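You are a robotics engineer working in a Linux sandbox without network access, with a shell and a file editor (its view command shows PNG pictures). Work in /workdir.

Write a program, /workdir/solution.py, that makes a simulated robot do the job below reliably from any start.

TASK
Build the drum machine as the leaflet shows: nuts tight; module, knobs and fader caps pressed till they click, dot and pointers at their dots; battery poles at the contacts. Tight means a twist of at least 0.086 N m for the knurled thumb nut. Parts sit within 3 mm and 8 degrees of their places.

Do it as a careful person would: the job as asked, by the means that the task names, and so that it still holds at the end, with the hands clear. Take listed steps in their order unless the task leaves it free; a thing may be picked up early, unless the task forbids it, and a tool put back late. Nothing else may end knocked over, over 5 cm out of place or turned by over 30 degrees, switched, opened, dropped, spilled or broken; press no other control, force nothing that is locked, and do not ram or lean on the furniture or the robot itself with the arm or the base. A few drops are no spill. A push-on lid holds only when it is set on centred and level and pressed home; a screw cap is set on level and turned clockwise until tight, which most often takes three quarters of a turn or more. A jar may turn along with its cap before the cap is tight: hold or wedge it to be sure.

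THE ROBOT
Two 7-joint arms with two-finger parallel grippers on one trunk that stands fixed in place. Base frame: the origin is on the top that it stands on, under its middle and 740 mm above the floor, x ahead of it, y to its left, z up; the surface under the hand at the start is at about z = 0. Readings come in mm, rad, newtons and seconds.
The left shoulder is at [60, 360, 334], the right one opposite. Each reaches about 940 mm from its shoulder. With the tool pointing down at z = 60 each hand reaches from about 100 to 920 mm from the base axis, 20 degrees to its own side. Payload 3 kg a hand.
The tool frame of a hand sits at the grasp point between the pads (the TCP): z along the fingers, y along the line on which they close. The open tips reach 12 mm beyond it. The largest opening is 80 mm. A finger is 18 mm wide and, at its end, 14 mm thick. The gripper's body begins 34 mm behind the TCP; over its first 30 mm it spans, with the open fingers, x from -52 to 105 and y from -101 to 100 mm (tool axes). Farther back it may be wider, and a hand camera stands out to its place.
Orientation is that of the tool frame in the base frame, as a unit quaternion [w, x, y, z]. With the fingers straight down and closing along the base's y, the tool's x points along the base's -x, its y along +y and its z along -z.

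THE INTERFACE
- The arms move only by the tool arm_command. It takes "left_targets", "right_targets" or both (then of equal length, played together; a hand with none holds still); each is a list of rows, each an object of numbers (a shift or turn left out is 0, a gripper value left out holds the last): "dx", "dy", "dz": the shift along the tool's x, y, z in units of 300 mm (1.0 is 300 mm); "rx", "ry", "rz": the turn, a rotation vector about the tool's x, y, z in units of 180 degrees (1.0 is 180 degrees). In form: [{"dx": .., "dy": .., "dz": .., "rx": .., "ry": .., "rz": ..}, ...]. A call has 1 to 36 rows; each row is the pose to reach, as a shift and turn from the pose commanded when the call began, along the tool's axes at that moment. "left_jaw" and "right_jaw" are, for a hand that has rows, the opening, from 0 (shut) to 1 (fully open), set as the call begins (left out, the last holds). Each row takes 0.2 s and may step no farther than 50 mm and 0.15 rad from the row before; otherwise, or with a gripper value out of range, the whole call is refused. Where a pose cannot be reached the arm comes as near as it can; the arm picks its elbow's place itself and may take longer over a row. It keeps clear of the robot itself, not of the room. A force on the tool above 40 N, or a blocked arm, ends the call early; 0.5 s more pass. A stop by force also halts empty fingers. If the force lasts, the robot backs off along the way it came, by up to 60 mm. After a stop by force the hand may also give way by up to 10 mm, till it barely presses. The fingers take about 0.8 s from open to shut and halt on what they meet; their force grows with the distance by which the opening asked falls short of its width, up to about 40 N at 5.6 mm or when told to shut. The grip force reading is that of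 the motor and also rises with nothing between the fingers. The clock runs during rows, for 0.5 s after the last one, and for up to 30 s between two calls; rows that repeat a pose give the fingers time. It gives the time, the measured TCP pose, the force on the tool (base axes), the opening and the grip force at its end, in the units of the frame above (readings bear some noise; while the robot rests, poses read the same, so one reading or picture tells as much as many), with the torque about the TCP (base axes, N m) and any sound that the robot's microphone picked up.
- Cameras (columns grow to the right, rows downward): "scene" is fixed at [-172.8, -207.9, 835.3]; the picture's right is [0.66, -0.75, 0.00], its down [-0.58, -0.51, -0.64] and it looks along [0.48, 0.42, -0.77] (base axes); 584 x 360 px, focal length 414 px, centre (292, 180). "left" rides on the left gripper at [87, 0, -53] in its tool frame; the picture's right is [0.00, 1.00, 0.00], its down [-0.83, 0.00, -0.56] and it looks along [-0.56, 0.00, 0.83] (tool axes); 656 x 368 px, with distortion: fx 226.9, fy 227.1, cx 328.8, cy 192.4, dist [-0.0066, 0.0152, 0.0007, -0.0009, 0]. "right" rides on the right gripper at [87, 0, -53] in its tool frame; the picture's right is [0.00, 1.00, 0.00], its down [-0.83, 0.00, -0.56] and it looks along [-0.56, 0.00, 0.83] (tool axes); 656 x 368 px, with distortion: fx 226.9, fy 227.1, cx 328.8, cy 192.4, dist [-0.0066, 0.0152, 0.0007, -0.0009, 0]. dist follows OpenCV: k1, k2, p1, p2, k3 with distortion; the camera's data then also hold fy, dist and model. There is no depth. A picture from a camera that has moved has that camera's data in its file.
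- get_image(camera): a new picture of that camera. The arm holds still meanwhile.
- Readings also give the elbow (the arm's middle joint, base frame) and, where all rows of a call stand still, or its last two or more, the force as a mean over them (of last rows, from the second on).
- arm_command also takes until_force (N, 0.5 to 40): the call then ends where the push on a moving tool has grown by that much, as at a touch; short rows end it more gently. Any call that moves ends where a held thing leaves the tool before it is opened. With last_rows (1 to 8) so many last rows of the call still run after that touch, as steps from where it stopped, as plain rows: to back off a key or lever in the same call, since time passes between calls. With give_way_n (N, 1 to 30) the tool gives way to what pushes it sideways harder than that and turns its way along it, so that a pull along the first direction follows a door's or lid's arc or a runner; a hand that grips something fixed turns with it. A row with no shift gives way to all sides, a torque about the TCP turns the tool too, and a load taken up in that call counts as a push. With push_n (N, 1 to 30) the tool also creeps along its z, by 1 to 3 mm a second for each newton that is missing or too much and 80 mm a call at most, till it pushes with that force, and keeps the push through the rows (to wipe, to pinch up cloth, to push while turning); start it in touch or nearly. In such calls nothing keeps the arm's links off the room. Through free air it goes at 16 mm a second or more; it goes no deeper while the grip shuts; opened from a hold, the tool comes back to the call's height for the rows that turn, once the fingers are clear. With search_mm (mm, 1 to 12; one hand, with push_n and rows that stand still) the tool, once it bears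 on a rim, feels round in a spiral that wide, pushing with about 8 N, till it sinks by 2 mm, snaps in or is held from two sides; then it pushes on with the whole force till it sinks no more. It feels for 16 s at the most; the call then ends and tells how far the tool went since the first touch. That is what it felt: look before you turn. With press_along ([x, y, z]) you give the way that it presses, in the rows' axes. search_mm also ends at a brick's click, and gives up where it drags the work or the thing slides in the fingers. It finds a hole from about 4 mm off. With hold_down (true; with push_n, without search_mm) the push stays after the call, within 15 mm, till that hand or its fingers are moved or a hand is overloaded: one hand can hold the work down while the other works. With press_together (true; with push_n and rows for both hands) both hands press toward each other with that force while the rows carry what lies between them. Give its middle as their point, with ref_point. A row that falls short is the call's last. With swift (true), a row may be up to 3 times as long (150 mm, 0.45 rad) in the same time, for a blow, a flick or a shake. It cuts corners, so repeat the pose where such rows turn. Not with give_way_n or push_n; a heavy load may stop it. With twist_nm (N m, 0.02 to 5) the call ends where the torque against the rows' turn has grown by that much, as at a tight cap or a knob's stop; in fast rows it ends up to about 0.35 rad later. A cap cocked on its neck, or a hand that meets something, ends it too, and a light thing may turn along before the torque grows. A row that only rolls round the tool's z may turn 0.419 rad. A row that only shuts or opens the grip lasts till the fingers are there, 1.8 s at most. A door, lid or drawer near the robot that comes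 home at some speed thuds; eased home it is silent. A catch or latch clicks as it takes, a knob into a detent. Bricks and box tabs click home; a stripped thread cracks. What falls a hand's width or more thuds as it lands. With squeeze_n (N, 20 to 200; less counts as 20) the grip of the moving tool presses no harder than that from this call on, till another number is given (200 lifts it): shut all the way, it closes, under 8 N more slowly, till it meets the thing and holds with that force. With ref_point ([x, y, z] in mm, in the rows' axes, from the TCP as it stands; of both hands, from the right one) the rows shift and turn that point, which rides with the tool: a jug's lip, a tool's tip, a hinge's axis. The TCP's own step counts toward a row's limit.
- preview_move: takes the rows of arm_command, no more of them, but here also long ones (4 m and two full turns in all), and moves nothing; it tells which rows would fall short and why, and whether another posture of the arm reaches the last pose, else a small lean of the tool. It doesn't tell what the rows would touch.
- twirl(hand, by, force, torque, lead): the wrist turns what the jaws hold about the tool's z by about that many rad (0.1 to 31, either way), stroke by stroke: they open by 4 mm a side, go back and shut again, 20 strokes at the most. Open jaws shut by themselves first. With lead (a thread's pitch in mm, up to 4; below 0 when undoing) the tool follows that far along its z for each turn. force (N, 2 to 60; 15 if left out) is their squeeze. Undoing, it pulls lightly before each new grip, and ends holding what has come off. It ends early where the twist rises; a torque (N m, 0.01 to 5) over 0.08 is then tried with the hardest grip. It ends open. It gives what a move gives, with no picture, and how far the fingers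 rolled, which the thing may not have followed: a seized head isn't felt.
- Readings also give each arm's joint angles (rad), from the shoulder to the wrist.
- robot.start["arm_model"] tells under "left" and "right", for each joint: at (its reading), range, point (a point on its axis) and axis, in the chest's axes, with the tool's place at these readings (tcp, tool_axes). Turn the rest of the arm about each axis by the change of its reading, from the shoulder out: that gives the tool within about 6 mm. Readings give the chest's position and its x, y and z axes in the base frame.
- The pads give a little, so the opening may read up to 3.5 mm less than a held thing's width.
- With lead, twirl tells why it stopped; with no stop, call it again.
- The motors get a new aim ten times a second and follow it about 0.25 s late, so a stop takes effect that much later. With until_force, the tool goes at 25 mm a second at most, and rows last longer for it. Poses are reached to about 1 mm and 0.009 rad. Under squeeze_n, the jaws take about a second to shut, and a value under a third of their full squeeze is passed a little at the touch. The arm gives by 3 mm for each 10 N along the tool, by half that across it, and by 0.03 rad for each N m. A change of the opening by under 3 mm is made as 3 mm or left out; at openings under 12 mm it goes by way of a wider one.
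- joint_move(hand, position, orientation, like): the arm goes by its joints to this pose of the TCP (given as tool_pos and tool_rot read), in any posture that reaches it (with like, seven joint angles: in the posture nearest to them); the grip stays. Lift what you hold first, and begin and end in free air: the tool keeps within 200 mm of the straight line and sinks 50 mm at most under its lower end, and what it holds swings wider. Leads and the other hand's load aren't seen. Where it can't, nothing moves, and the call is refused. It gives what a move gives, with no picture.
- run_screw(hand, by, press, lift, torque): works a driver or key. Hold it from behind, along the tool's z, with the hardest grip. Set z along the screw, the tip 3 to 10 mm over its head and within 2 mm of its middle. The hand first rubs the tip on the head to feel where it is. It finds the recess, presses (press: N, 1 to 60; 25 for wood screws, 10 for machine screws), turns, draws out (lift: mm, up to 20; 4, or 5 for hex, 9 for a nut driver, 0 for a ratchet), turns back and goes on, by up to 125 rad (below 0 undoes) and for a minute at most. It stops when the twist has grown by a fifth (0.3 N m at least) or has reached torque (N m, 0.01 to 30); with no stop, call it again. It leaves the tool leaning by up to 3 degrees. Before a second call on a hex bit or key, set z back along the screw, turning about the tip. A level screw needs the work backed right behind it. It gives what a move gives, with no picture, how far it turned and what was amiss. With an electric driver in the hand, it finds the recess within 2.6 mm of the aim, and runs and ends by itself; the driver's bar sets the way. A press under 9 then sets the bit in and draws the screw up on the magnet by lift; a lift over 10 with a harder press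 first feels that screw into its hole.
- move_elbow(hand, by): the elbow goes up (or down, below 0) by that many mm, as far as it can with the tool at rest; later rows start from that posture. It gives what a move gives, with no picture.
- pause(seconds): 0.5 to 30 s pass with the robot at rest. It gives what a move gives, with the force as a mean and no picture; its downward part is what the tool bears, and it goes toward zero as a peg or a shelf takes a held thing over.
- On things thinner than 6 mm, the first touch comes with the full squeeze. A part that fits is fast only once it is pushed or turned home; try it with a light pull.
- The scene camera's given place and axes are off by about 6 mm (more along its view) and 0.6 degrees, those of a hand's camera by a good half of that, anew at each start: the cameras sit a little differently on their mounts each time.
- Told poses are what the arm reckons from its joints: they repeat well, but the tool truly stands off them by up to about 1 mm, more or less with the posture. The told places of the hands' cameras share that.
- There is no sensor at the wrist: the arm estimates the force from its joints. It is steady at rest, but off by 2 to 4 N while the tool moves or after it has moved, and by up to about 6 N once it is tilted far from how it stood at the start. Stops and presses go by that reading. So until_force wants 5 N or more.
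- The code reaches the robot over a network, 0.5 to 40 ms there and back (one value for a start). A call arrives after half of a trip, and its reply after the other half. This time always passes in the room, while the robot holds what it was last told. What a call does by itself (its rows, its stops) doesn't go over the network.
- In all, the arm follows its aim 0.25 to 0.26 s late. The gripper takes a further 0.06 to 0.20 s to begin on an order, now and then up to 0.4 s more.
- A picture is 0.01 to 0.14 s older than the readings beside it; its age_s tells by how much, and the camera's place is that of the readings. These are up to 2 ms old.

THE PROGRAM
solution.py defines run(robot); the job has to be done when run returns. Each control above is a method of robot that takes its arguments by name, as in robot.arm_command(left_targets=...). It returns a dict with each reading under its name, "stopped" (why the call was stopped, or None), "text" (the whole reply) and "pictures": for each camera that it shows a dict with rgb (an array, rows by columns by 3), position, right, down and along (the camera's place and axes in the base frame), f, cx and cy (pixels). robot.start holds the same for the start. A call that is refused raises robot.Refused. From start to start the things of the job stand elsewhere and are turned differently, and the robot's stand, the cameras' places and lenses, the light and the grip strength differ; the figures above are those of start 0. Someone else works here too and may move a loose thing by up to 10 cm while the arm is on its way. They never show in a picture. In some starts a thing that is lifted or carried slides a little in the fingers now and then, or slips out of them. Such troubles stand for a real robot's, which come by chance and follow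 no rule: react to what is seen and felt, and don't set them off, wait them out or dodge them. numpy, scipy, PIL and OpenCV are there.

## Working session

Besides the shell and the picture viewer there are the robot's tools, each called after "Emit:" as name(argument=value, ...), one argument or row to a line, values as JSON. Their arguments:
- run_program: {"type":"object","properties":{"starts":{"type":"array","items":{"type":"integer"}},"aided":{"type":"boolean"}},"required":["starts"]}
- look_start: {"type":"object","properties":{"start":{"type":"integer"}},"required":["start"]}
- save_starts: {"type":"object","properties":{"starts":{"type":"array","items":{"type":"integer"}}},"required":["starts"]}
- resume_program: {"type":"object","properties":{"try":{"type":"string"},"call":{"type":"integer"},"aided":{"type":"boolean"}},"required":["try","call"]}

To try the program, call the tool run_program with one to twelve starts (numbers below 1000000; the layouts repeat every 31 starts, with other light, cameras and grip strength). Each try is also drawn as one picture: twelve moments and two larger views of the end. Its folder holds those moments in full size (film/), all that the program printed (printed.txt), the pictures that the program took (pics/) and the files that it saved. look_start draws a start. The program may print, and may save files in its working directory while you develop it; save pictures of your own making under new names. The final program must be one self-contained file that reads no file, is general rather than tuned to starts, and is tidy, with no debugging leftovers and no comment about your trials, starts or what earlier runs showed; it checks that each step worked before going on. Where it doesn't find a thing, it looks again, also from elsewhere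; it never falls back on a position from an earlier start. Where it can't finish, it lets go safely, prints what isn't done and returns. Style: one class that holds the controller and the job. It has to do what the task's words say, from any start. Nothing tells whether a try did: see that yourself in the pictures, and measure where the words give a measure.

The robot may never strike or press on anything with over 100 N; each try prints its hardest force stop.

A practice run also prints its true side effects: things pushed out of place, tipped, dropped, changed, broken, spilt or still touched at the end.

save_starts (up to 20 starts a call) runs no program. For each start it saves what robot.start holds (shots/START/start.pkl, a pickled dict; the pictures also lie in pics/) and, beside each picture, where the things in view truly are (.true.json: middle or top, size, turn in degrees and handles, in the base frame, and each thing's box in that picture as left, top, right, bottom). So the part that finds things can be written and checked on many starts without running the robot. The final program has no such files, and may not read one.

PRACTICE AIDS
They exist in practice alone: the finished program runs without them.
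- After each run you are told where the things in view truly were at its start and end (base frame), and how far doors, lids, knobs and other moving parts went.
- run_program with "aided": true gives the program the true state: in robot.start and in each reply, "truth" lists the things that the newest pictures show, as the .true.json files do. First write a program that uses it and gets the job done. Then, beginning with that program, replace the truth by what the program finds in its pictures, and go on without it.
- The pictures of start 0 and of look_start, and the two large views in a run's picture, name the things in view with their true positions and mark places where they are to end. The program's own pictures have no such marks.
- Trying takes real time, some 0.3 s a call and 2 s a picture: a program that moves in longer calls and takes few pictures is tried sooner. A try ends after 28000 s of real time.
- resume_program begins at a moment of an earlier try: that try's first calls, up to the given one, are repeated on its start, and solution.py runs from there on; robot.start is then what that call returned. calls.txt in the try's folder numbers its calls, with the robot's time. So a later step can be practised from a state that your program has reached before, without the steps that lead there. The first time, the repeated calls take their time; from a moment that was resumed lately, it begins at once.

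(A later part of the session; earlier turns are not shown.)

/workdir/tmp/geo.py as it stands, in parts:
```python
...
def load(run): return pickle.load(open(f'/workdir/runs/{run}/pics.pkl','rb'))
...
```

```bash
cd /workdir && cat src/68_stray.py src/50_survey.py src/99_run.py; cat build.sh; cat dev/full.py; cat dev/xlib.py | head -120
```

```text
    # ------------------------------------------------------------------ parts that have fallen

    def _middle(self, part):
        """The middle of a part, or of the plate's handle."""
        _, _, foot, top, x, y, _ = SOLIDS[part.kind][part.kind == "plate"]
        return self._apply(part.pose, (x, y, (foot + top) / 2))

    def _standing(self, part):
        """The pose that a part would have if it stood upright on the table where it is."""
        pose = self._pose(*self._middle(part)[:2], 0.0, np.degrees(np.arctan2(*part.pose[1::-1, 0])))
        return pose @ self._pose(*np.negative(SOLIDS[part.kind][part.kind == "plate"][4:6]))

    def _fitted(self):
        """The parts on the case that the plate does not cover."""
        covered = ("module", "battery") * any(step.kind == "plate" for step in self.done)
        return [self._thing(*self._sort(step), self._seat(step)) for step in self.done if step.kind not in covered]

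    def _unexplained(self, view, colour, part=None):
        """The patches of a colour that no known thing, other than a given part, accounts for."""
        known = [hull for other in self.loose + self._fitted() if other.colour == colour and other is not part
                 for hull in self._hulls(other.kind, other.pose)]
        return self._blobs(self._tint(view), colour, ~self._paint(view, known, grow=2), filled=0.25)

    def _suspects(self, view, sort):
        """Where a view may show a part of some sort, on the table or on the case; the likeliest first."""
        case = self._paint(view, self._hulls("case", self.case.pose, BULK))
        matches = [self._match(view, blob, sort[0], 30.0 * self._lookup(case, blob.middle, False))
                   for blob in self._unexplained(view, sort[1])]
        parts = [self._thing(*sort, pose, cover) for cover, pose in matches if cover > 0.3]
        return sorted((part for part in parts if self._mapped(part) < 60), key=lambda part: -part.score)[:3]

    def _find_plate(self, view):
        """The loose plate, however it lies, from its pale patch in a picture; or None."""
        fits = []
        for blob, level in product(self._blobs(self._tint(view), "cream"), (3.0, 30.0, 50.0)):
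            outline = np.float32([self._backproject(view, pixel, level)[:2] for pixel in blob.hull])
            middle, sides, yaw = cv2.minAreaRect(outline)
            if 150 < min(sides) and max(sides) < 260:
                fits += [self._fit(self._part_shots(view, "plate"), self._pose(*middle, level - 3, yaw + turn), np.eye(6),
                                   (9, 6, 4, 3, 2, 2), stiffness=0.1) for turn in range(0, 360, 90)]
        best = max(fits, key=lambda fit: fit.matched, default=None)
        return self._thing("plate", "cream", best.pose, best.share) if best and best.share > 0.6 else None

    def _examine(self, part):
        """Fits a part that may lie anyhow to its outline from three sides; tells whether it is there."""
        middle = self._middle(part)
        ways = self._ring(2, 0)[:, :2].T
        outlines = []
        for view in self._circle(HANDS, self._pose(*middle[:2]), 3):
            blobs = [blob for blob in self._unexplained(view, part.colour, part)
                     if np.linalg.norm(self._backproject(view, blob.middle, middle[2]) - middle) < 30]
            if blobs:
                largest = max(blobs, key=lambda blob: blob.area)
                pieces = [blob.hull for blob in blobs if blob is largest or part.kind == "module"]
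                outlines.append((view, (np.vstack(pieces) @ ways).max(0) + 1.0))
        if len(outlines) < 2:
            return False
        inside = self._apply(np.linalg.inv(part.pose), middle)
        corners = self._corners(*SOLIDS[part.kind]) - inside
        firm = 0.1 if self._aloft(part) else 1.0

        def misses(twist, start):
            """Marks and shadows only cut into an outline, and on the table a part lies on a face."""
            points = self._apply(self._twisted(start, twist), corners)
            beyond = np.concatenate([(self._project(view, points) @ ways).max(0) - reach for view, reach in outlines])
            lift = points[:, 2].min() - np.clip(points[:, 2].min(), 0, SOLIDS[part.kind][0][2] if firm == 1 else 60)
            return np.r_[np.where(beyond > 0, np.log1p(np.abs(beyond)), beyond), np.tile([*firm * twist[3:5] / 4, lift], 3)]

        turns = np.array([[0, 0, 0], [180, 0, 0], [90, 0, 0], [0, 90, 0]])
        starts = [self._pose(*middle, yaw) @ self._twisted(np.eye(4), np.r_[0, 0, 0, turn])
                  for turn in turns for yaw in range(0, 360, 45)]
        fit, start = min(((least_squares(misses, np.zeros(6), loss="soft_l1", args=(start,), max_nfev=30), start)
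                          for start in starts), key=lambda pair: pair[0].cost)
        if np.abs(fit.fun).mean() > 1.3:
            return False
        part.pose = self._twisted(start, fit.x) @ self._pose(*-inside)
        part.astray, part.doubts = True, 0
        if not self._aloft(part):
            self._confirm([view for view, _ in outlines], part)
        return True

    def _confirm(self, views, part):
        """Takes a part to stand upright if most of some pictures show that."""
        copies = [self._thing(*self._sort(part), part.pose) for _ in views]
        upright = [copy for view, copy in zip(views, copies) if self._measure(view, copy)]
        part.astray = 2 * len(upright) < len(views)
        if not part.astray:
            part.pose, part.measured, part.doubts = upright[0].pose, True, 0

    def _look_closer(self, parts):
        """Maps what stands round some parts that no hand can get at."""
        self._relent()
        for part in parts:
            part.doubts += 1
        for part in parts:
            views = self._circle(HANDS, self._pose(*self._middle(part)[:2]), 4)
            self._carve(views)
            if part.kind != "plate" and not part.astray:
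                self._confirm(views, part)

    def _aloft(self, part):
        """Whether a part lies on the case, or on something else that is not the table."""
        points = self._outline("plate", part.pose) if part.kind == "plate" else self._middle(part)[None]
        return bool(self._distance(self.case, points * [1, 1, 0] + [0, 0, 20]).min() < 0 or points[:, 2].min() > 27)

    def _under(self, part):
        """What a hand that takes a part has to come close to."""
        return [part, self.case] if self._aloft(part) else [part]

    def _tipping(self, part, pinch):
        """The tool's lean at which a fallen part is best set down from a pinch, and what that costs.

        A part on its head is to come on its side, any other on its foot or head. It is tipped on the
        way that it went before, and never stood on its end.
        """
        length, width = SOLIDS[part.kind][0][:2]
        upright = abs(part.pose[2, 2])
        on_head = upright > 0.9 and not self._aloft(part)
        onward = (part.pose @ pinch.grip)[:3, 1] @ part.axis * (not 0.35 < upright < 0.9)
        costs = {}
        for end in LEANS:
            rises = np.abs(self._down(0, 0, 0, 0, end) @ np.linalg.inv(pinch.grip))[2]
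            costs[end] = (14 * (rises[2] if on_head else 1 - rises[2] ** 2) + 8 * rises[0] * (0 < width < length)
                          - 6 * onward * np.clip((end - pinch.lean) / 60, -1, 1) + abs(end) / 40)
        return min(costs.items(), key=lambda pair: pair[1])

    def _right(self, part):
        """Takes a fallen part off the case, or tips it over on to its next side."""
        if part.kind != "plate" and not self._examine(part):
            part.astray, part.doubts = False, part.doubts + 1
            if self._aloft(part):
                self._forget(part)
            return
        if not (part.astray or self._aloft(part)):
            return
        pinches = self._pinches(part)
        for pinch in pinches:
            pinch.end, cost = self._tipping(part, pinch)
            pinch.cost += cost
        pick = self._cheapest(self._reachable(part, pinches, 6))
        if not pick:
            self._look_closer([part])
            raise self.Trouble(f"neither hand can get hold of the fallen {part.kind}")
        if part.astray:
            self._view_from(pick)
        elif not self._hover(pick):
            return
        self._pick_up(pick)
        turn = pick.pinch.end - pick.pinch.lean
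        axis = [0, np.sign(turn), 0] if abs(turn) > 40 else part.axis @ self.aim[pick.hand][:3, :3]
        self._put_aside(pick.hand, pick.pinch.end)
        part.axis = self.aim[pick.hand][:3, :3] @ axis
    # ------------------------------------------------------------------ survey

    def _rise(self):
        """Takes both hands from where they start to a height that clears all that stands about."""
        for hand in HANDS:
            x, _, z = self.aim[hand][:3, 3]
            self._line(hand, self._shifted(self.aim[hand], x=min(0, 590 - x), z=max(0, 370 - z)), rest=0)

    def _take_over(self, hand, point):
        """Gets the other arm out of the way of work at a point."""
        self._park(self._other(hand), point)

    def _survey(self):
        """Maps the room, finds the kit and calibrates both cameras."""
        self._rise()
        views = []
        for hand in HANDS:
            self._take_over(hand, np.array([320.0, 60.0]))
            views += filter(None, [self._look(hand, x, y) for x, y in SURVEY_SPOTS[hand]])
        self.case = self._find_large("case", views)
        if not self.case:
            raise self.Trouble("the case is not to be seen")
        self._carve(views)
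        for hand in reversed(HANDS):
            self._calibrate(hand, [view for view in views if view.camera == hand])
        self.loose = list(filter(None, [self._find_large("plate", views)]))
        for part in self._parts_in(views):
            if sum(self._sort(part) == self._sort(other) for other in self.loose) < STOCK[self._sort(part)]:
                self.loose.append(part)
        self.solid[:] = True
        self._carve(views)

    def _calibrate(self, hand, views):
        """Finds how a hand's camera sits on its mount, from several sides of the empty case.

        The board is found in each picture by itself first; then one mount has to explain them all.
        """
        def misses(values):
            placed = self._apply(self._twisted(self.case.pose, values[:3] @ ON_TABLE), points)
            return np.concatenate([values[3:] * np.repeat([0.1, 1.0], 3)]
                                  + [(self._project(view, placed, values[3:]) - pixels).ravel() for view, pixels in seen])

        views = [view for view in views if self._showing(view, self.case.pose) > 0.4] + self._circle([hand], self.case.pose, 3)
        shots = [self._case_shots(view)[0] for view in views]
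        ways = list(zip(np.eye(3), (range(-14, 15, 2), range(-14, 15, 2), (-6, 0, 6))))
        fits = [self._fit([shot], self._hunt([shot], self.case.pose, ways), np.eye(6), (5, 3, 2, 2), stiffness=0.1)
                for shot in shots]
        points = self._board_edges()[::8, :3]
        seen = [(view, self._project(view, self._apply(fit.pose, points))) for view, fit in zip(views, fits) if fit.share > 0.65]
        rough = least_squares(misses, np.zeros(9), loss="soft_l1").x
        fit = self._fit(shots, self._twisted(self.case.pose, rough[:3] @ ON_TABLE), ON_TABLE, (3, 2, 2), rough[3:])
        if len(seen) < 3 or fit.share < 0.65:
            raise self.Trouble(f"the {hand} camera's pictures of the case do not agree")
        self.case.pose, self.mount[hand] = fit.pose, fit.mount

    def _circle(self, hands, pose, count):
        """Close pictures of a place on the table, from sides that lie far apart."""
        goals = []
        for hand, yaw, (x, y) in product(hands, range(0, 360, 45), [(0, 0), (70, 0), (-70, 0), (0, 70), (0, -70)]):
            goal = self._reach(hand, [pose @ self._down(x, y, 115, yaw)], near=self._joints(hand),
                               other_joints=self._rest_posture(self._other(hand), pose[:3, 3]))
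            if goal:
                goal.cost += np.hypot(x, y) / 100 + 2 * (hand in self.parked) + max(SWING_GAP - goal.gap, 0) / 4
                goals.append(goal)
        views = []
        for _ in range(min(count + 3, len(goals))):
            goal, *goals = sorted(goals, key=lambda goal: goal.cost)
            with suppress(self.Trouble):
                views.append(self._view_from(goal))
            if len(views) == count:
                break
            for other in goals:
                other.cost += 1.5 * (1 + goal.pose[:3, 0] @ other.pose[:3, 0]) ** 2 + 2 * (other.hand != goal.hand)
        if not views:
            raise self.Trouble("no camera can get close enough")
        return views

    def _view_from(self, goal):
        """Takes a hand to a goal and gives its camera's picture from there, once it is at rest."""
        self._take_over(goal.hand, goal.pose[:3, 3])
        self._travel(goal)
        self._play(goal.hand, [self.aim[goal.hand]])
        return self._snap(goal.hand)


def run(robot):
    DrumMachineBuilder(robot).build()
#!/bin/bash
# ./build.sh            -> final solution.py ; ./build.sh dev/x.py -> practice build with logging
cd /workdir
if [ -z "$1" ]; then cat src/[0-9]*.py > solution.py; else cat src/[0-9]*.py dev/base.py "$@" > solution.py; fi
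cat src/[0-9]*.py > tmp/core.py
python3 -m py_compile solution.py && wc -l solution.py


class E(X):
    MAXTROUBLE = 9

    def _fit(self, shots, pose, freedoms, reaches, mount=None, **k):
        f = super()._fit(shots, pose, freedoms, reaches, mount, **k)
        if mount is not None: self.log('CAL', len(shots), self.show(f.pose), f.mount, f.matched, round(f.share, 2))
        elif not self.quiet: self.log('    fit', len(shots), len(freedoms), self.show(f.pose), 'd', self._between(pose, f.pose), f.matched, round(f.share, 2))
        return f
    quiet = False
    troubles = 0

    def _find_large(self, kind, views):
        self.quiet = True
        try: r = super()._find_large(kind, views)
        finally: self.quiet = False
        self.log('FOUND', kind, r and (self.show(r.pose), r.score))
        return r

    def _survey(self):
        self.tag = 'survey'
        super()._survey()
        self.logtruth('case')
        pickle.dump(dict(mount=self.mount, case=self.case, loose=self.loose, solid=self.solid, distances=self.distances.astype(np.float16), wall=self.wall, table_tint=self.table_tint), open('world.pkl', 'wb'))
        self.log('LOOSE', len(self.loose), [(p.kind, p.colour, round(float(p.score), 1)) for p in self.loose if p.score < 1.5 or p.colour == 'black'])

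    def _snap(self, camera):
        v = super()._snap(camera)
        k = self.pics[-1]; k.case = self.case and self.case.pose.copy(); k.done = len(self.done); k.placed = bool(self.placed)
        k.held = self.held.get(camera) and (self.held[camera].thing.kind, self.held[camera].pose.copy())
        k.loose = [(p.kind, p.colour, p.pose.copy()) for p in self.loose]
        return v

    def guard(self, name, f, *a):
        try:
            return f(*a)
        except self.Trouble as e:
            self.log('TROUBLE', name, e, '@', [l.name for l in traceback.extract_tb(e.__traceback__)][2:]); self.troubles += 1
            if self.troubles > self.MAXTROUBLE: raise RuntimeError('too many troubles')
            raise

    def _attempt(self):
        step = self._undone()[0]
        self.log(f'STEP {len(self.done)} {step.kind} {step.colour} t{self.state["clock"]:.0f} real {time.time() - self.t0:.0f} call {self.ncall}')
        self.guard('attempt', super()._attempt)

    def _recover(self):
        self.tag = 'recover'
        if self.lost:
            self.log('SLIP', self.lost.thing.kind, 'from', self.lost.thing.pose[:2, 3], 'at', self._tool(self.lost.hand)[:3, 3])
            kind = self.lost.thing.kind
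            self.guard('recover', super()._recover); self.logtruth(kind)
        else:
            self.guard('recover', super()._recover)

    def _update(self, view):
        before = [(p, p.pose.copy()) for p in self.loose]
        super()._update(view)
        for p, pose in before:
            if not any(p is o for o in self.loose): self.log('GONE', p.kind, p.colour, pose[:2, 3])
            elif np.abs(pose - p.pose).max() > 6: self.log('MOVED', p.kind, p.colour, pose[:2, 3], p.pose[:2, 3])
        for p in self.loose:
            if not any(p is o for o, _ in before): self.log('NEW', p.kind, p.colour, p.pose[:2, 3], round(p.score, 2))

    def _hover(self, pick):
        self.tag = 'hover ' + pick.part.kind
        self.log('  HOVER', pick.hand, self.show(pick.part.pose), 'grip', self.show(pick.grip), 'w', round(pick.opening), 'cost', round(pick.cost, 1))
        return super()._hover(pick)

    def _regrip(self, step):
        self.tag = 'regrip ' + step.kind; self.log('REGRIP')
        return super()._regrip(step)

    def _search(self, sort, first=()):
        self.tag = 'search'; self.log('SEARCH', sort, first)
        return super()._search(sort, first)

    def _examine(self, part):
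        self.tag = 'examine ' + part.kind
        t = time.process_time(); r = super()._examine(part)
        self.log('EXAMINED', r, part.kind, self._middle(part), 'up', part.pose[2, :3], 'astray', part.astray, 'cpu', round(time.process_time() - t, 1))
        self.near(part)
        return r

    def near(self, part):
        for t in self.truth or []:
            if part.kind in t['name'] and np.hypot(*(self._middle(part)[:2] - t['centre'][:2])) < 40:
                self.log('    TRUTH', t['name'], t['centre'], t['yaw'], t['tilt'], t['foot_top_z'])

    def _pick_up(self, pick):
        if pick.part.astray: self.log('  STRAYPICK', pick.hand, self.show(pick.part.pose @ pick.grip), pick.pinch.lean, pick.pinch.end, round(pick.opening, 1), round(pick.cost, 1))
        return super()._pick_up(pick)

    def _point(self, hand):
        self.tag = 'point knob'
        super()._point(hand); self.log('  POINTED', self.show(self._in_case(hand)))

    def _check_hold(self, view):
        before = self.held[view.camera].pose
        super()._check_hold(view)
        self.log('  HOLD', self.held[view.camera].thing.kind, self._between(view.tool @ before, view.tool @ self.held[view.camera].pose))

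    def _on_seat(self, view, step):
        p = super()._on_seat(view, step)
        self.log('  ONSEAT', step.kind, None if p is None else self._between(self._seat(step), p))
        return p

    def _grasp(self, pick):
        self.tag = 'grasp ' + pick.part.kind
        super()._grasp(pick)
        self.log('  HELD', self.show(np.linalg.inv(self.held[pick.hand].pose)))

    def _deliver(self, hand, step):
        self.tag = 'seat ' + step.kind
        return super()._deliver(hand, step)

    def _set_down(self, hand, spots):
        self.tag = 'setdown'; self.log('RELAY', hand, self.held[hand].thing.kind)
        return super()._set_down(hand, spots)

    def _align(self, hand, pose):
        super()._align(hand, pose); self.log('  ALIGNED', self._between(self._tool(hand), pose))

    def _insert(self, hand, step, grip):
        try: super()._insert(hand, step, grip)
        finally:
            if self.held[hand]: self.log('  INSERTED', step.kind, 'foot-rest', round(self._in_case(hand)[2, 3] - HANDLING[step.kind].rest, 1), 'off', self._between(self._seat(step) @ grip, self._tool(hand)))

    def _verify(self, hand, step):
        self.tag = 'verify ' + step.kind
        try: super()._verify(hand, step)
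        finally:
            seat = self._seat(step)[:2, 3]
            for t in self.truth or []:
                if 'case' in t['name'] or np.hypot(*(seat - t['centre'][:2])) < 15 and step.kind in t['name']:
                    self.log('    TRUTH', t['name'], t['centre'], t['yaw'], t['tilt'], t['foot_top_z'])


JOB = E


PL = np.eye(6)[[0, 1, 5]]
XY = np.eye(6)[[0, 1]]


class X(Dev):
    def go(self, hand, pose):
        qs = self._solve(hand, pose)
        cost = self._strain(hand, qs) + 0.05 * np.abs(qs - self._joints(hand)).sum(1)
        return self._swing(hand, pose, qs[cost.argmin()])

    def true(self, name, k=0):
        t = [t for t in self.truth if name in t['name']][k]
        return self._pose(t['centre'][0], t['centre'][1], 0, t['yaw'])

    def logtruth(self, *names):
        for t in self.truth or []:
            if any(n in t['name'] for n in names):
                self.log('    TRUTH', t['name'], t['centre'], t['yaw'], t['tilt'], t['foot_top_z'])

    def pic(self, hand, tag):
        self.tag = tag
        return self._snap(hand)

    def calib(self, hand, case, yaws):
        E = self._board_edges(); shots = []
        for yaw, z in yaws:
            self.go(hand, self._down(case[0, 3], case[1, 3], z, yaw))
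            v = self.pic(hand, 'calib'); shots.append((v, v.rgb[..., 0].copy(), lambda p: E, self._finger_mask(v)))
        f = self._fit(shots, case, PL, [8, 6, 4, 3, 2, 2], np.zeros(6))
        self.mount[hand], self.case = f.mount, f.pose
        self.log('CAL', hand, self.show(f.pose), f.mount.tolist(), f.share)

    def fitpart(self, v, kind, pose, free=PL, reaches=(5, 3, 2)):
        g = self._fit([self._part_shot(v, kind)], pose, free, reaches)
        self.log('FIT', kind, self.show(g.pose), g.matched, round(g.share, 2))
        return g.pose

    def fitcase(self, v, hide=()):
        g = self._fit(self._case_shots(v, hide), self.case, PL, [4, 2, 2])
        self.log('FIT case', self.show(g.pose), g.matched, round(g.share, 2))
        return g.pose

    def known5(self):
        self.mount['left'] = np.array([2.3, 0.55, -3.6, -0.12, -0.08, 0.06]); self.mount['right'] = np.array([-2.06, 0.26, -2.13, 0.26, 0.27, -0.21]); self.case = self._pose(311.0, 30.2, 0, -90.15)

    def grab(self, h, kind, p, width, tip, gyaw=0, free=PL, squeeze=None):
        p0 = p
        self.go(h, p @ self._down(0, 0, 120, gyaw))
        self._line(h, p @ self._down(0, 0, 55, gyaw), opening=min(80, width + 20))
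        p = self.fitpart(self.pic(h, kind + ' hover'), kind, p, free)
        self._line(h, p @ self._down(0, 0, TIP + tip, gyaw))
        self.pic(h, kind + ' before grip')
        self._jaws(h, 0, **({'squeeze_n': squeeze} if squeeze else {}))
        v = self.pic(h, kind + ' gripped')
        held = np.linalg.inv(self._tool(h)) @ p; held[1, 3] = 0
        self._line(h, self._shifted(self.aim[h], z=80))
        if self.state[h + '_width'] < 2: raise self.Trouble('lost')
        self.pic(h, kind + ' lifted')
        return held

    def bring(self, h, kind, held, tgt, z):
        r = self.go(h, self._shifted(tgt @ np.linalg.inv(held), z=60))
        if r['stopped']: raise self.Trouble('lost')
        self._line(h, self._shifted(tgt @ np.linalg.inv(held), z=z + 10))
        self.pic(h, kind + ' over seat')
        self._line(h, self._shifted(tgt @ np.linalg.inv(held), z=z))
        self.log('  err', self._between(tgt, self._tool(h) @ held))

    def steps(self, h, held, tgt, n, dz=2, fmax=12):
        for k in range(n):
            r = self._line(h, self._shifted(self.aim[h], z=-dz), rest=2)
            self.log('  err', self._between(tgt, self._tool(h) @ held))
            if r['stopped'] or r[h + '_force'][2] > fmax: break

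    def fetch(self, h, kind, name, p, width, tip, tgt, z, gyaw=0, free=PL, sym=360, **k):
        for _ in range(3):
            try:
                held = self.grab(h, kind, p, width, tip, gyaw, free, **k)
                self.bring(h, kind, held, tgt, z)
                return held
            except self.Trouble:
                self._line(h, self._shifted(self.aim[h], z=60), opening=80)
                self.pic(h, 'lost')
                ts = [t for t in self.truth if name in t['name']]
                t = min(ts, key=lambda t: np.hypot(*(np.array(t['centre'][:2]) - self._tool(h)[:2, 3])))
                self.log('LOST', t)
                y0 = self._yaw(p)
                p = self._pose(*t['centre'][:2], 0, y0 if sym == 0 else y0 + (t['yaw'] - y0 + sym / 2) % sym - sym / 2)

    def preview(self, h, pose):
        tw = self._between(self.aim[h], pose).reshape(2, 3) @ self.aim[h][:3, :3] / [[300.], [180.]]
        t = time.time()
        r = self.robot.preview_move(**{h + '_targets': [dict(zip(("dx", "dy", "dz", "rx", "ry", "rz"), tw.ravel().tolist()))]})
        self.log('PREVIEW', h, self.show(pose), r['text'][-230:].split('(row 1:')[-1], round(time.time() - t, 1))
```

```bash
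cd /workdir && cat tmp/t67.py; echo ------; cat tmp/t68.py; echo -----; cat tmp/all.sh; echo ----; cat tmp/t24.py; echo; cat tmp/off.py
```

```text
from why import *
s,x,y=map(int,sys.argv[1].split(',')); b,V=resurvey(s)
p=min(b.loose,key=lambda p:np.hypot(p.pose[0,3]-x,p.pose[1,3]-y))
K=[t.kind for t in STEPS]; b.loose=[o for o in b.loose if K.index(o.kind)>=K.index(p.kind)]
c,st,h,co=b._bites(p); print(len(c),sorted({tuple(r) for r in st[:,1:]}))
P=b._pinches(p); print(len(P))
for q in sorted(P,key=lambda q:q.cost)[:12]:
    T=p.pose@q.grip; print(sh(b,q.grip),round(q.opening),round(q.cost,1),[(h[0],bool(b._pick(h,p,q.grip,q.opening)),why(b,h,T,q.opening,[p]),why(b,h,b._raised(T,62),q.opening,[p])) for h in HANDS])
------
from why import *
s,x,y=map(int,sys.argv[1].split(',')); b,V=resurvey(s)
p=min(b.loose,key=lambda p:np.hypot(p.pose[0,3]-x,p.pose[1,3]-y))
K=[t.kind for t in STEPS]; b.loose=[o for o in b.loose if K.index(o.kind)>=K.index(p.kind)]
body=ARM_SPHERES[ARM_SPHERES[:,0]==6,1:]; N=['l7']*3+['body']*5+['end']*4+['box','camarm','cam']+['tip','tip','fin','fin2']*2
c,st,h,co=b._bites(p); bases=np.vstack([b._base_spheres(h) for h in HANDS])
for room,aside in ((3.5,0),(17,12),(17,-12),(29,24),(29,-24)):
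    T=c.copy(); T[:,:2,3]+=aside*T[:,:2,1]
    F=FINGER_SPHERES+[0,8.7+room,0,0]; S=np.vstack([body,F,F*[1,-1,1,1]]); M=S[:,:3]@T[:,:3,:3].transpose(0,2,1)+T[:,None,:3,3]; r=S[:,3]
    sw=b._finger_points(room); sw[:,1]+=8.7*np.sign(sw[:,1]); low=(sw@T[:,:3,:3].transpose(0,2,1)+T[:,None,:3,3])[...,2].min(1)
    rob=b._gap(M,r,bases); rm=np.minimum(b._room_gap(M,r,[p]),(M[...,2]-r)[:,:len(body)].min(1)-2); sc=np.minimum(rob-ROBOT_GAP,rm-ROOM_GAP)-99*(low<1.5)
    for k in np.argsort(-sc)[:3]:
        wr=N[int(np.argmin([b._gap(M[k:k+1,i:i+1],r[i:i+1],bases)[0] for i in range(len(r))]))]; wm=N[int(np.argmin([b._room_gap(M[k:k+1,i:i+1],r[i:i+1],[p])[0] for i in range(len(r))]))]
        print(room,aside,st[k],f'rob {rob[k]:.0f} {wr} room {rm[k]:.0f} {wm} low {low[k]:.1f} cost {co[k]:.1f}')
i,j=np.round((np.array([235,-447])-MAP_CORNER)/5).astype(int); print((b.solid.sum(0)[i-7:i+8,j-7:j+8]*10)[::-1,::-1])
-----
#!/bin/bash
cd /workdir/tmp; export OPENBLAS_NUM_THREADS=1
a=(); b=(); k=0; for s in "$@"; do if ((k++ % 2)); then b+=($s); else a+=($s); fi; done
(python3 t24.py 0 ${a[@]} > o1.txt 2>&1 & python3 t24.py 0 ${b[@]} > o2.txt 2>&1; wait)
cat o1.txt o2.txt | sed 's/np.int64//g; s/ t0.0//g; s/  */ /g; s/\.[0-9]* /. /g; s/ -\?0\. \?\]/]/g; s/\. / /g' | cut -c1-230
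----
from off import *
import time
class P(DrumMachineBuilder):
    def setq(self,h,q): self.state[h+'_joint angles']=(q*self.arms[h].signs).tolist()
    def _travel(self,goal):
        try: r=self._route(goal.hand,goal.joints)
        except self.Trouble:
            h=goal.hand; q=self._joints(h); f=lambda l:f"rob {l.robot:.0f} room {l.room:.0f} tame {l.tame}"
            self.note+=f"\n      from {sh(self,self._chain(h,q).tool[0])} {q} {f(self._leg(h,q,q))}\n      to {sh(self,goal.pose)} {goal.joints} {f(self._leg(h,goal.joints,goal.joints))}\n      direct {f(self._leg(h,q,goal.joints))} other {self._joints(self._other(h))} held {bool(self.held[h])}\n   "
            self.barred.append(goal); raise
        self.parked.discard(goal.hand); self.setq(goal.hand,goal.joints)
        self.note+=f" [{goal.hand[0]}{len(r)}{'r' if min(l.robot for l in r)<SWING_GAP else ''}{'' if min(l.tools[:,2,2].max() for l in r)<-.97 else ' tilt%d'%np.degrees(np.arccos(-max(l.tools[:,2,2].max() for l in r)))}]"
    def take(self,pick):
        h=pick.hand; self._take_over(h,pick.pose[:3,3]); self._travel(pick)
        self.loose=[p for p in self.loose if p is not pick.part]; self.held[h]=NS(thing=pick.part,pose=np.linalg.inv(pick.grip)); self.state[h+'_width']=pick.opening-12
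def run(s,verbose):
    b,V=resurvey(s); b.__class__=P; b.parked=set(HANDS); t0=time.process_time(); out=[]
    for p in b.loose:
        if p.kind=='plate': p.colour='cream'
    b._arrange()
    for step in b.steps:
        b.note=''; flag=False; b.leeway=0; b.berth=ROBOT_GAP
        parts=[p for p in b.loose if b._sort(p)==b._sort(step)]
        try:
            if not parts: raise b.Trouble('no part')
            seatings={h:b._seatings(h,step) for h in HANDS}
            if not any(seatings.values()): raise b.Trouble('no seating')
            plan=b._plan(parts,step,seatings)
            if not plan or plan.cost>FLIP and b._cheapest([plan,b._relay_plan(parts,step,seatings)]).spot is not None:
                flag=True
                r=b._relay_plan(parts,step,seatings)
                if not r: b.leeway=4; b.berth=12; b.note+=' LEEWAY'; r=b._relay_plan(parts,step,seatings)
                if not r: raise b.Trouble('no relay '+str([p.pose[:2,3] for p in parts]))
                b.note+=f" RELAY {r.pick.hand} {sh(b,r.pick.part.pose)} grip {sh(b,r.pick.grip)} w{r.pick.opening:.0f} c{r.pick.pinch.cost:.1f}/{r.pick.cost:.1f} -> {sh(b,r.spot)}"
                b.take(r.pick); b._take_over(r.pick.hand,r.spot[:3,3]); b._travel(b._dip(r.pick.hand,r.spot@r.pick.grip,0.,r.pick.opening,(),r.pick.joints)); b.held[r.pick.hand]=None; r.pick.part.pose=r.spot; b.loose.append(r.pick.part)
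                plan=b._plan(parts,step,seatings)
            h=plan.pick.hand
            b.take(plan.pick); b._take_over(h,plan.seating.pose[:3,3]); b._travel(plan.seating); b.held[h]=None; b.done.append(step)
            b.note+=f" {h} cost {plan.cost:.1f} pick {plan.pick.pose[:2,3].round()} q5 {plan.pick.joints[4]:.1f}->{plan.seating.joints[4]:.1f}"+(f" stroke {b._stroke(h,plan.seating.joints)}" if step.kind=='nut' else '')
            flag|=plan.cost>9 or max(abs(plan.pick.joints[4]),abs(plan.seating.joints[4]))>.7 or any(c in b.note for c in ('4]','5]','4r','5r','6]','6r'))
        except b.Trouble as e:
            b.note+=' TROUBLE '+str(e); flag=True; b.held=dict.fromkeys(HANDS)
        out.append(h[0] if 'TROUBLE' not in b.note else '!')
        if flag or verbose: print('  ',s,step.kind,step.colour,b.note)
    print(s,''.join(out),'case',sh(b,b.case.pose),'cpu',round(time.process_time()-t0))
for s in sys.argv[2:]: run(int(s),int(sys.argv[1]))

import sys,pickle,numpy as np,cv2
sys.path.insert(0,'/workdir/tmp')
from types import SimpleNamespace as NS
from core import *
from mont import mont
np.set_printoptions(precision=2, suppress=True, linewidth=220)
def builder(start=5,cls=DrumMachineBuilder):
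    st=pickle.load(open(f'/workdir/shots/{start}/start.pkl','rb'))
    return cls(NS(start=st))
def blur(v):
    w=NS(**vars(v)); w.raw=v.rgb; w.rgb=cv2.GaussianBlur(v.rgb.astype(np.float32),(0,0),.6); w.light=cv2.GaussianBlur((v.rgb.astype(np.float32)/255)**2.2,(0,0),.6); return w
def views(run):
    import glob
    d=glob.glob(f'/workdir/runs/{int(run):03d}_*')[0]
    return [blur(v) for v in pickle.load(open(d+'/pics.pkl','rb'))]
def oldview(p):
    T=np.eye(4); T[:3,3],T[:3,:3]=p[p['cam']+'_pose']
    return blur(NS(camera=p['cam'],rgb=p['rgb'],centre=np.array(p['position'],float),axes=np.stack([p['right'],p['down'],p['along']],1),focal=np.array([p['f'],p.get('fy',p['f'])]),middle=np.array([p['cx'],p['cy']]),dist=np.array(p.get('dist',np.zeros(5))),tool=T,width=p[p['cam']+'_w'],tag=p['tag']))
def gam(im,g=0.65): return (255*(np.clip(im,0,255)/255.)**g).astype(np.uint8)
def crop(b,v,centre,half=40,s=5,pts=(),g=.65,mount=None):
    u=b._project(v,centre,mount); x0,y0=u-half
    M=np.array([[s,0,-x0*s],[0,s,-y0*s]],float)
    im=np.ascontiguousarray(gam(cv2.warpAffine(v.raw,M,(int(2*half*s),)*2,flags=cv2.INTER_CUBIC),g)[...,::-1])
    for P,col in pts:
        for q in (b._project(v,P,mount) if P.shape[1]==3 else P): cv2.circle(im,(int(round((q[0]-x0)*s)),int(round((q[1]-y0)*s))),1,col,-1)
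    return im
def ortho(b,v,pose,box,s=4,z=0,g=.65):
    x0,x1,y0,y1=box
    X,Y=np.meshgrid(x0+(np.arange(int((x1-x0)*s))+.5)/s,y1-(np.arange(int((y1-y0)*s))+.5)/s)
    uv=b._project(v,b._apply(pose,np.stack([X,Y,np.full_like(X,z)],-1))).astype(np.float32)
    return np.ascontiguousarray(gam(cv2.remap(v.raw,uv[...,0],uv[...,1],cv2.INTER_CUBIC),g)[...,::-1])
def sh(b,p): return f"{p[:3,3]} y{b._yaw(p):.2f} t{np.degrees(np.arccos(min(1,abs(p[2,2])))):.1f}"
def sviews(run,s):
    return [blur(v) for v in pickle.load(open(f'/workdir/runs/{int(run):03d}_start{s}/pics.pkl','rb'))]
import glob
def world(s):
    d=sorted(glob.glob(f'/workdir/runs/0[23][07-9]_start{s}/world.pkl'))[-1]
    b=builder(s); vars(b).update(pickle.load(open(d,'rb'))); b.distances=b.distances.astype(np.float32)
    V=[blur(v) for v in pickle.load(open(d.replace('world','pics'),'rb'))]
    b.state=dict(b.state)
    for h in HANDS: b.state[h+'_joint angles']=(b._rest_posture(h,b.case.pose[:3,3])*b.arms[h].signs).tolist()
    return b,V
import os
_world=world
def world(s,fresh=False):
    b,V=_world(s); f=f'/workdir/tmp/map{s}.pkl'
    if fresh or not os.path.exists(f):
        b.solid[:]=True; b._carve(V[:-4]); pickle.dump((np.packbits(b.solid),b.distances.astype(np.float16)),open(f,'wb'))
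    so,d=pickle.load(open(f,'rb')); b.solid=np.unpackbits(so)[:b.solid.size].reshape(b.solid.shape)>0; b.distances=d.astype(np.float32)
    return b,V

import json,re
class Lazy:
    def __init__(s,d):
        s.files=sorted([f for f in glob.glob(d+'/pics/*.png') if not os.path.basename(f).startswith('000')],key=lambda f:int(os.path.basename(f).split('_')[0]))
        if os.path.exists(d+'/meta.pkl'): s.meta=pickle.load(open(d+'/meta.pkl','rb'))
        else:
            s.meta=[]; w={'l':80.,'r':80.}; case=pickle.load(open(d+'/world.pkl','rb'))['case'].pose
            for l in open(d+'/log.txt'):
                m=re.match(r' +#\d+ \S+ ([lr]) \{.* w([-\d.]+) g',l)
                if m: w[m[1]]=float(m[2])
                m=re.match(r' +#\d+ pic (\d+) (\w+) (.*)',l)
                if m:
                    p=json.load(open(s.files[int(m[1])][:-3]+'json')); ax=np.stack([p['right'],p['down'],p['along']],1)
                    T=np.eye(4); T[:3,:3]=ax@np.array([[0,1,0],[-.829,0,-.559],[-.559,0,.829]]); T[:3,3]=p['position']-T[:3,:3]@CAMERA
                    s.meta.append(NS(camera=m[2],centre=np.array(p['position']),axes=ax,focal=np.array([p['f'],p['fy']]),middle=np.array([p['cx'],p['cy']]),dist=np.array(p['dist'],float),tool=T,width=w[m[2][0]],tag=m[3],index=int(m[1]),case=case,loose=[],done=0,truth=None))
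    def __len__(s): return len(s.meta)
    def __getitem__(s,i):
        if isinstance(i,slice): return [s[k] for k in range(*i.indices(len(s)))]
        v=NS(**vars(s.meta[i])); v.rgb=cv2.imread(s.files[s.meta[i].index])[...,::-1].copy(); return blur(v)
_sviews=sviews
def sviews(run,s):
    d=f'/workdir/runs/{int(run):03d}_start{s}'
    return _sviews(run,s) if int(run)<36 else Lazy(d)
def rworld(run,s):
    b=builder(s%31); vars(b).update(pickle.load(open(f'/workdir/runs/{int(run):03d}_start{s}/world.pkl','rb'))); b.distances=b.distances.astype(np.float32)
    b.state=dict(b.state)
    for h in HANDS: b.state[h+'_joint angles']=(b._rest_posture(h,b.case.pose[:3,3])*b.arms[h].signs).tolist()
    return b,sviews(run,s)
_world2=world
def world(s,fresh=False):
    """the newest survey of a layout"""
    ds=[d for d in sorted(glob.glob('/workdir/runs/*_start*/world.pkl')) if int(d.split('/')[-2].split('start')[1])%31==s and int(d.split('/')[-2][:3])>=36]
    if not ds: return _world2(s,fresh)
    r,st=ds[-1].split('/')[-2].split('_start'); b,V=rworld(r,int(st)); b.runid=(r,st)
    return b,V[:16]
def resurvey(s,fresh=False):
    """a layout's survey worked out anew from its pictures (cached)"""
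    b,V=world(s); f=f'/workdir/tmp/re{s}.pkl'
    if fresh or not os.path.exists(f):
        W=[v for v in V if v.tag=='survey' and v.centre[2]>400][:12]
        b.loose=[b._thing('plate','cream',p.pose) for p in b.loose if p.kind=='plate']
        for p in b._parts_in(W):
            if sum(b._sort(p)==b._sort(o) for o in b.loose)<STOCK[b._sort(p)]: b.loose.append(p)
        b.solid[:]=True; b._carve(W); pickle.dump((b.loose,np.packbits(b.solid),b.distances.astype(np.float16)),open(f,'wb'))
    b.loose,so,d=pickle.load(open(f,'rb')); b.solid=np.unpackbits(so)[:b.solid.size].reshape(b.solid.shape)>0; b.distances=d.astype(np.float32)
    return b,V
```

```bash
cd /workdir && ./build.sh && cd tmp && cat why.py | head -40 && sed -i "s/N=\['l7'\]\*3+\['body'\]\*5+\['end'\]\*4+\['box','camarm','cam'\]/N=['l7']*3+['body']*5+['end']*4+['box']*4+['camarm','cam']/" t68.py && python3 t68.py 16,183,-399 && python3 t67.py 16,183,-399
```

```text
2116 solution.py
from off import *
NAMES=['sh']*2+['up']*2+['elb']*2+['fore']*2+['wr4']*2+['wr5']+['l7']*3+['body']*5+['end']*4+['box']*4+['camarm','cam']+['tip','tip','fin','fin2']*2
def why(b,hand,pose,opening,ignore):
    q=b._solve(hand,pose)
    if not len(q): return 'noIK'
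    q=q[np.argsort(b._strain(hand,q))]; q=np.vstack([q[:2],q[2::4]])[:60]
    m,r=b._spheres(hand,q,opening); oj=b._rest_posture(b._other(hand),pose[:3,3])
    rob=b._robot_gap(hand,m,r,oj); room=b._room_gap(m[:,4:],r[4:],ignore)
    k=np.argmax(np.minimum(rob-ROBOT_GAP,room-ROOM_GAP)-1e-3*np.arange(len(q)))
    def worst(f):
        v=[]
        for i in range(4,len(r)):
            rr=np.full(len(r),-500.); rr[i]=r[i]; v.append(f(m[k:k+1],rr)[0])
        return NAMES[4+int(np.argmin(v))]
    sv=b.distances; b.distances=np.full_like(sv,999); thing=b._room_gap(m[k:k+1,4:],r[4:],ignore)[0]; b.distances=sv
    return f"rob {rob[k]:.0f}{'('+worst(lambda m,r:b._robot_gap(hand,m,r,oj))+')' if rob[k]<ROBOT_GAP else ''} room {room[k]:.0f}{'('+worst(lambda m,r:b._room_gap(m,r,ignore))+(' thing' if thing<=room[k]+1e-6 else ' map')+')' if room[k]<ROOM_GAP else ''}"
def patch(b,V,c,half=110,s=2):
    pose=b._pose(*c[:2],0,-90)
    v=max(V[:-4],key=lambda v:v.centre[2]/np.linalg.norm(v.centre-[c[0],c[1],0])*(~b._lookup(b._finger_mask(v),b._project(v,np.array([c[0],c[1],0.])),True)))
    im=ortho(b,v,pose,(-half,half,-half,half),s,0,.8)
    X,Y=np.meshgrid(-half+(np.arange(2*half*s)+.5)/s,half-(np.arange(2*half*s)+.5)/s)
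    P=b._apply(pose,np.stack([X,Y,0*X],-1)); ce=np.clip(np.round((P[...,:2]-MAP_CORNER)/MAP_CELL).astype(int),0,np.array(MAP_SHAPE)-1)
    H=b.solid.sum(0)[ce[...,0],ce[...,1]]
    hm=cv2.applyColorMap(np.clip(H*20,0,255).astype(np.uint8),cv2.COLORMAP_TURBO); hm[H==0]=0
    for t in b._things(): hm[np.abs(b._distance(t,P+[0,0,6 if t.kind!='plate' else 1.5]))<.6]=255
    return np.hstack([im,hm])
if __name__=='__main__':
    ims=[];names=[]
    for a in sys.argv[1:]:
        s,x,y=map(int,a.split(',')); b,V=resurvey(s)
        p=min(b.loose,key=lambda p:np.hypot(p.pose[0,3]-x,p.pose[1,3]-y)); print(s,p.kind,p.colour,sh(b,p.pose))
        for h in HANDS:
            out=[]
            for yaw in list(HANDLING[p.kind].grips)[::3 if p.kind=='nut' else 1]:
                g=b._grip(p.kind,yaw); o=b._span(p.kind,g)+12
                out.append(f"{yaw}: {why(b,h,p.pose@g,o,[p])} / {why(b,h,b._shifted(p.pose@g,z=75),o,[p])}")
            if any('rob' in o for o in out): print('   ',h[0],' | '.join(out))
        ims.append(patch(b,V,p.pose[:3,3])); names.append(a)
    mont(ims,'/workdir/tmp/a.png',2,1.0,names)
3.5 0 [180. -27.   0.] rob 12 box room -3 body low 4.7 cost 8.1
3.5 0 [180. -20.   0.] rob 14 box room -7 body low 5.3 cost 4.5
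3.5 0 [180. -20.   0.] rob 13 box room -8 body low 2.9 cost 3.7
17 12 [195. -12.   0.] rob 11 box room -6 fin2 low 6.6 cost 4.6
17 12 [195. -12.   0.] rob 11 box room -6 fin2 low 4.1 cost 3.4
17 12 [180. -20.   0.] rob 13 box room -8 cam low 7.3 cost 5.6
17 -12 [180. -20.   0.] rob 12 box room -6 body low 5.3 cost 4.5
17 -12 [180. -20.   0.] rob 11 box room -7 body low 2.9 cost 3.7
17 -12 [180. -27.   0.] rob 9 box room -3 body low 4.7 cost 8.1
29 24 [300.  30.   0.] rob 12 tip room -12 box low 4.9 cost 8.2
29 24 [300.  30.   0.] rob 19 tip room -12 box low 6.7 cost 6.1
29 24 [300.  30.   0.] rob 18 tip room -12 box low 4.5 cost 5.1
29 -24 [165. -20.   0.] rob 17 box room -4 cam low 5.3 cost 4.5
29 -24 [165. -20.   0.] rob 15 box room -4 cam low 2.9 cost 3.7
29 -24 [165. -27.   0.] rob 14 box room -3 cam low 4.7 cost 8.1
[[ 0  0  0  0  0  0  0  0  0  0  0  0  0  0  0]
 [ 0  0  0  0  0  0  0  0  0  0  0  0  0  0  0]
 [ 0  0  0  0  0  0  0  0  0  0  0  0  0  0  0]
 [ 0  0  0  0  0 60 60 50 50 40 40  0  0  0  0]
 [ 0  0  0 60 70 70 60 60 50 50 40 40  0  0  0]
 [ 0  0  0 60 80 70 70 60 50 90 40 30  0  0  0]
 [ 0  0  0 60 80 70 80 60 50 80 40 50  0  0  0]
 [ 0  0  0 50 70 70 70 70 50 70 40 30  0  0  0]
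 [ 0  0  0 60 60 60 60 60 50 60 40 40  0  0  0]
 [ 0  0  0 50 50 50 50 50 50 50 40 40  0  0  0]
 [ 0  0  0 40 40 40 40 40 40 40 40 40  0  0  0]
 [ 0  0  0  0  0 40  0 40 40 40 40  0  0  0  0]
 [ 0  0  0  0  0  0  0  0  0  0  0  0  0  0  0]
 [ 0  0  0  0  0  0  0  0  0  0  0  0  0  0  0]
 [ 0  0  0  0  0  0  0  0  0  0  0  0  0  0  0]]
4680 [(np.float64(-34.0), np.float64(-10.0)), (np.float64(-34.0), np.float64(0.0)), (np.float64(-34.0), np.float64(10.0)), (np.float64(-27.0), np.float64(-10.0)), (np.float64(-27.0), np.float64(0.0)), (np.float64(-27.0), np.float64(10.0)), (np.float64(-20.0), np.float64(-10.0)), (np.float64(-20.0), np.float64(0.0)), (np.float64(-20.0), np.float64(10.0)), (np.float64(-12.0), np.float64(-20.0)), (np.float64(-12.0), np.float64(-10.0)), (np.float64(-12.0), np.float64(0.0)), (np.float64(-12.0), np.float64(10.0)), (np.float64(-12.0), np.float64(20.0)), (np.float64(0.0), np.float64(-20.0)), (np.float64(0.0), np.float64(-10.0)), (np.float64(0.0), np.float64(0.0)), (np.float64(0.0), np.float64(10.0)), (np.float64(0.0), np.float64(20.0)), (np.float64(15.0), np.float64(-20.0)), (np.float64(15.0), np.float64(-10.0)), (np.float64(15.0), np.float64(0.0)), (np.float64(15.0), np.float64(10.0)), (np.float64(15.0), np.float64(20.0)), (np.float64(30.0), np.float64(-10.0)), (np.float64(30.0), np.float64(0.0)), (np.float64(30.0), np.float64(10.0)), (np.float64(48.0), np.float64(-20.0)), (np.float64(48.0), np.float64(-10.0)), (np.float64(48.0), np.float64(0.0)), (np.float64(48.0), np.float64(10.0)), (np.float64(48.0), np.float64(20.0))]
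0
```

```bash
cd /workdir/tmp && python3 why.py 16,183,-399 | cut -c1-600; cat /workdir/shots/16/pics/*scene.true.json | python3 -c "
import json,sys
d=json.load(sys.stdin)
for t in (d if isinstance(d,list) else d.get('things',d)): print(t)
" | cut -c1-250 | head -40
```

```text
16 nut yellow [ 183.53 -398.57    0.  ] y-0.00 t0.0
    l 0: rob -52(cam) room 2(box map) / rob -50(cam) room 38 | 90: rob -49(body) room -3(body map) / rob -47(body) room 31 | 180: rob -13(box) room 8 / rob -9(box) room 38 | 270: rob -49(body) room -3(body map) / rob -47(body) room 31
    r 0: rob -52(cam) room 2(box map) / noIK | 90: rob -49(body) room -3(body map) / noIK | 180: rob -13(box) room 8 / noIK | 270: rob -49(body) room -3(body map) / noIK
{'name': 'drum machine case', 'centre': [314.0, -26.0, 26.0], 'size': [234.0, 186.0, 52.0], 'yaw': -82.0, 'tilt': 0, 'foot_top_z': [0.0, 52.0], 'box': [187, 146, 296, 230]}
{'name': 'square battery', 'centre': [482.0, 86.0, 9.0], 'size': [49.0, 26.0, 17.0], 'yaw': -117.0, 'tilt': 0, 'foot_top_z': [0.0, 17.0], 'box': [272, 142, 281, 155]}
{'name': 'red drum pad', 'centre': [357.0, -260.0, 9.0], 'size': [34.0, 34.0, 18.0], 'yaw': -65.0, 'tilt': 0, 'foot_top_z': [0.0, 18.0], 'box': [290, 232, 310, 251]}
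{'name': 'blue drum pad', 'centre': [526.0, -336.0, 9.0], 'size': [34.0, 34.0, 18.0], 'yaw': 127.0, 'tilt': 0, 'foot_top_z': [0.0, 18.0], 'box': [370, 227, 388, 245]}
{'name': 'yellow drum pad', 'centre': [470.0, 19.0, 9.0], 'size': [34.0, 34.0, 18.0], 'yaw': 84.0, 'tilt': 0, 'foot_top_z': [0.0, 18.0], 'box': [277, 155, 292, 168]}
{'name': 'blue drum pad', 'centre': [197.0, -329.0, 9.0], 'size': [34.0, 34.0, 18.0], 'yaw': 139.0, 'tilt': 0, 'foot_top_z': [0.0, 18.0], 'box': [240, 284, 261, 304]}
{'name': 'yellow drum pad', 'centre': [481.0, -95.0, 9.0], 'size': [34.0, 34.0, 18.0], 'yaw': 41.0, 'tilt': 0, 'foot_top_z': [0.0, 18.0], 'box': [300, 176, 316, 190]}
{'name': 'red drum pad', 'centre': [190.0, -235.0, 9.0], 'size': [34.0, 34.0, 18.0], 'yaw': -69.0, 'tilt': 0, 'foot_top_z': [0.0, 18.0], 'box': [218, 252, 240, 273]}
{'name': 'face plate', 'centre': [295.0, 256.0, 9.0], 'size': [208.0, 180.0, 18.0], 'yaw': -146.0, 'tilt': 0, 'foot_top_z': [0.0, 18.0], 'box': [164, 117, 240, 165]}
{'name': 'sound module', 'centre': [494.0, 246.0, 8.0], 'size': [40.0, 18.0, 15.0], 'yaw': -65.0, 'tilt': 0, 'foot_top_z': [0.0, 15.0], 'box': [250, 118, 263, 127]}
{'name': 'knurled thumb nut', 'centre': [263.0, -256.0, 6.0], 'size': [18.0, 17.0, 12.0], 'yaw': 3.0, 'tilt': 0, 'foot_top_z': [0.0, 12.0], 'box': [259, 251, 267, 261]}
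{'name': 'knurled thumb nut', 'centre': [277.0, -192.0, 6.0], 'size': [18.0, 17.0, 12.0], 'yaw': 73.0, 'tilt': 0, 'foot_top_z': [0.0, 12.0], 'box': [252, 230, 260, 239]}
{'name': 'knurled thumb nut', 'centre': [183.0, -398.0, 6.0], 'size': [18.0, 17.0, 12.0], 'yaw': 75.0, 'tilt': 0, 'foot_top_z': [0.0, 12.0], 'box': [254, 320, 264, 331]}
{'name': 'black pointer knob', 'centre': [341.0, -188.0, 9.0], 'size': [19.0, 19.0, 17.0], 'yaw': 29.0, 'tilt': 0, 'foot_top_z': [0.0, 17.0], 'box': [275, 218, 283, 228]}
{'name': 'teal pointer knob', 'centre': [260.0, -300.0, 9.0], 'size': [19.0, 19.0, 17.0], 'yaw': 19.0, 'tilt': 0, 'foot_top_z': [0.0, 17.0], 'box': [267, 265, 276, 277]}
{'name': 'black pointer knob', 'centre': [461.0, -295.0, 9.0], 'size': [19.0, 19.0, 17.0], 'yaw': -28.0, 'tilt': 0, 'foot_top_z': [0.0, 17.0], 'box': [342, 228, 351, 239]}
```

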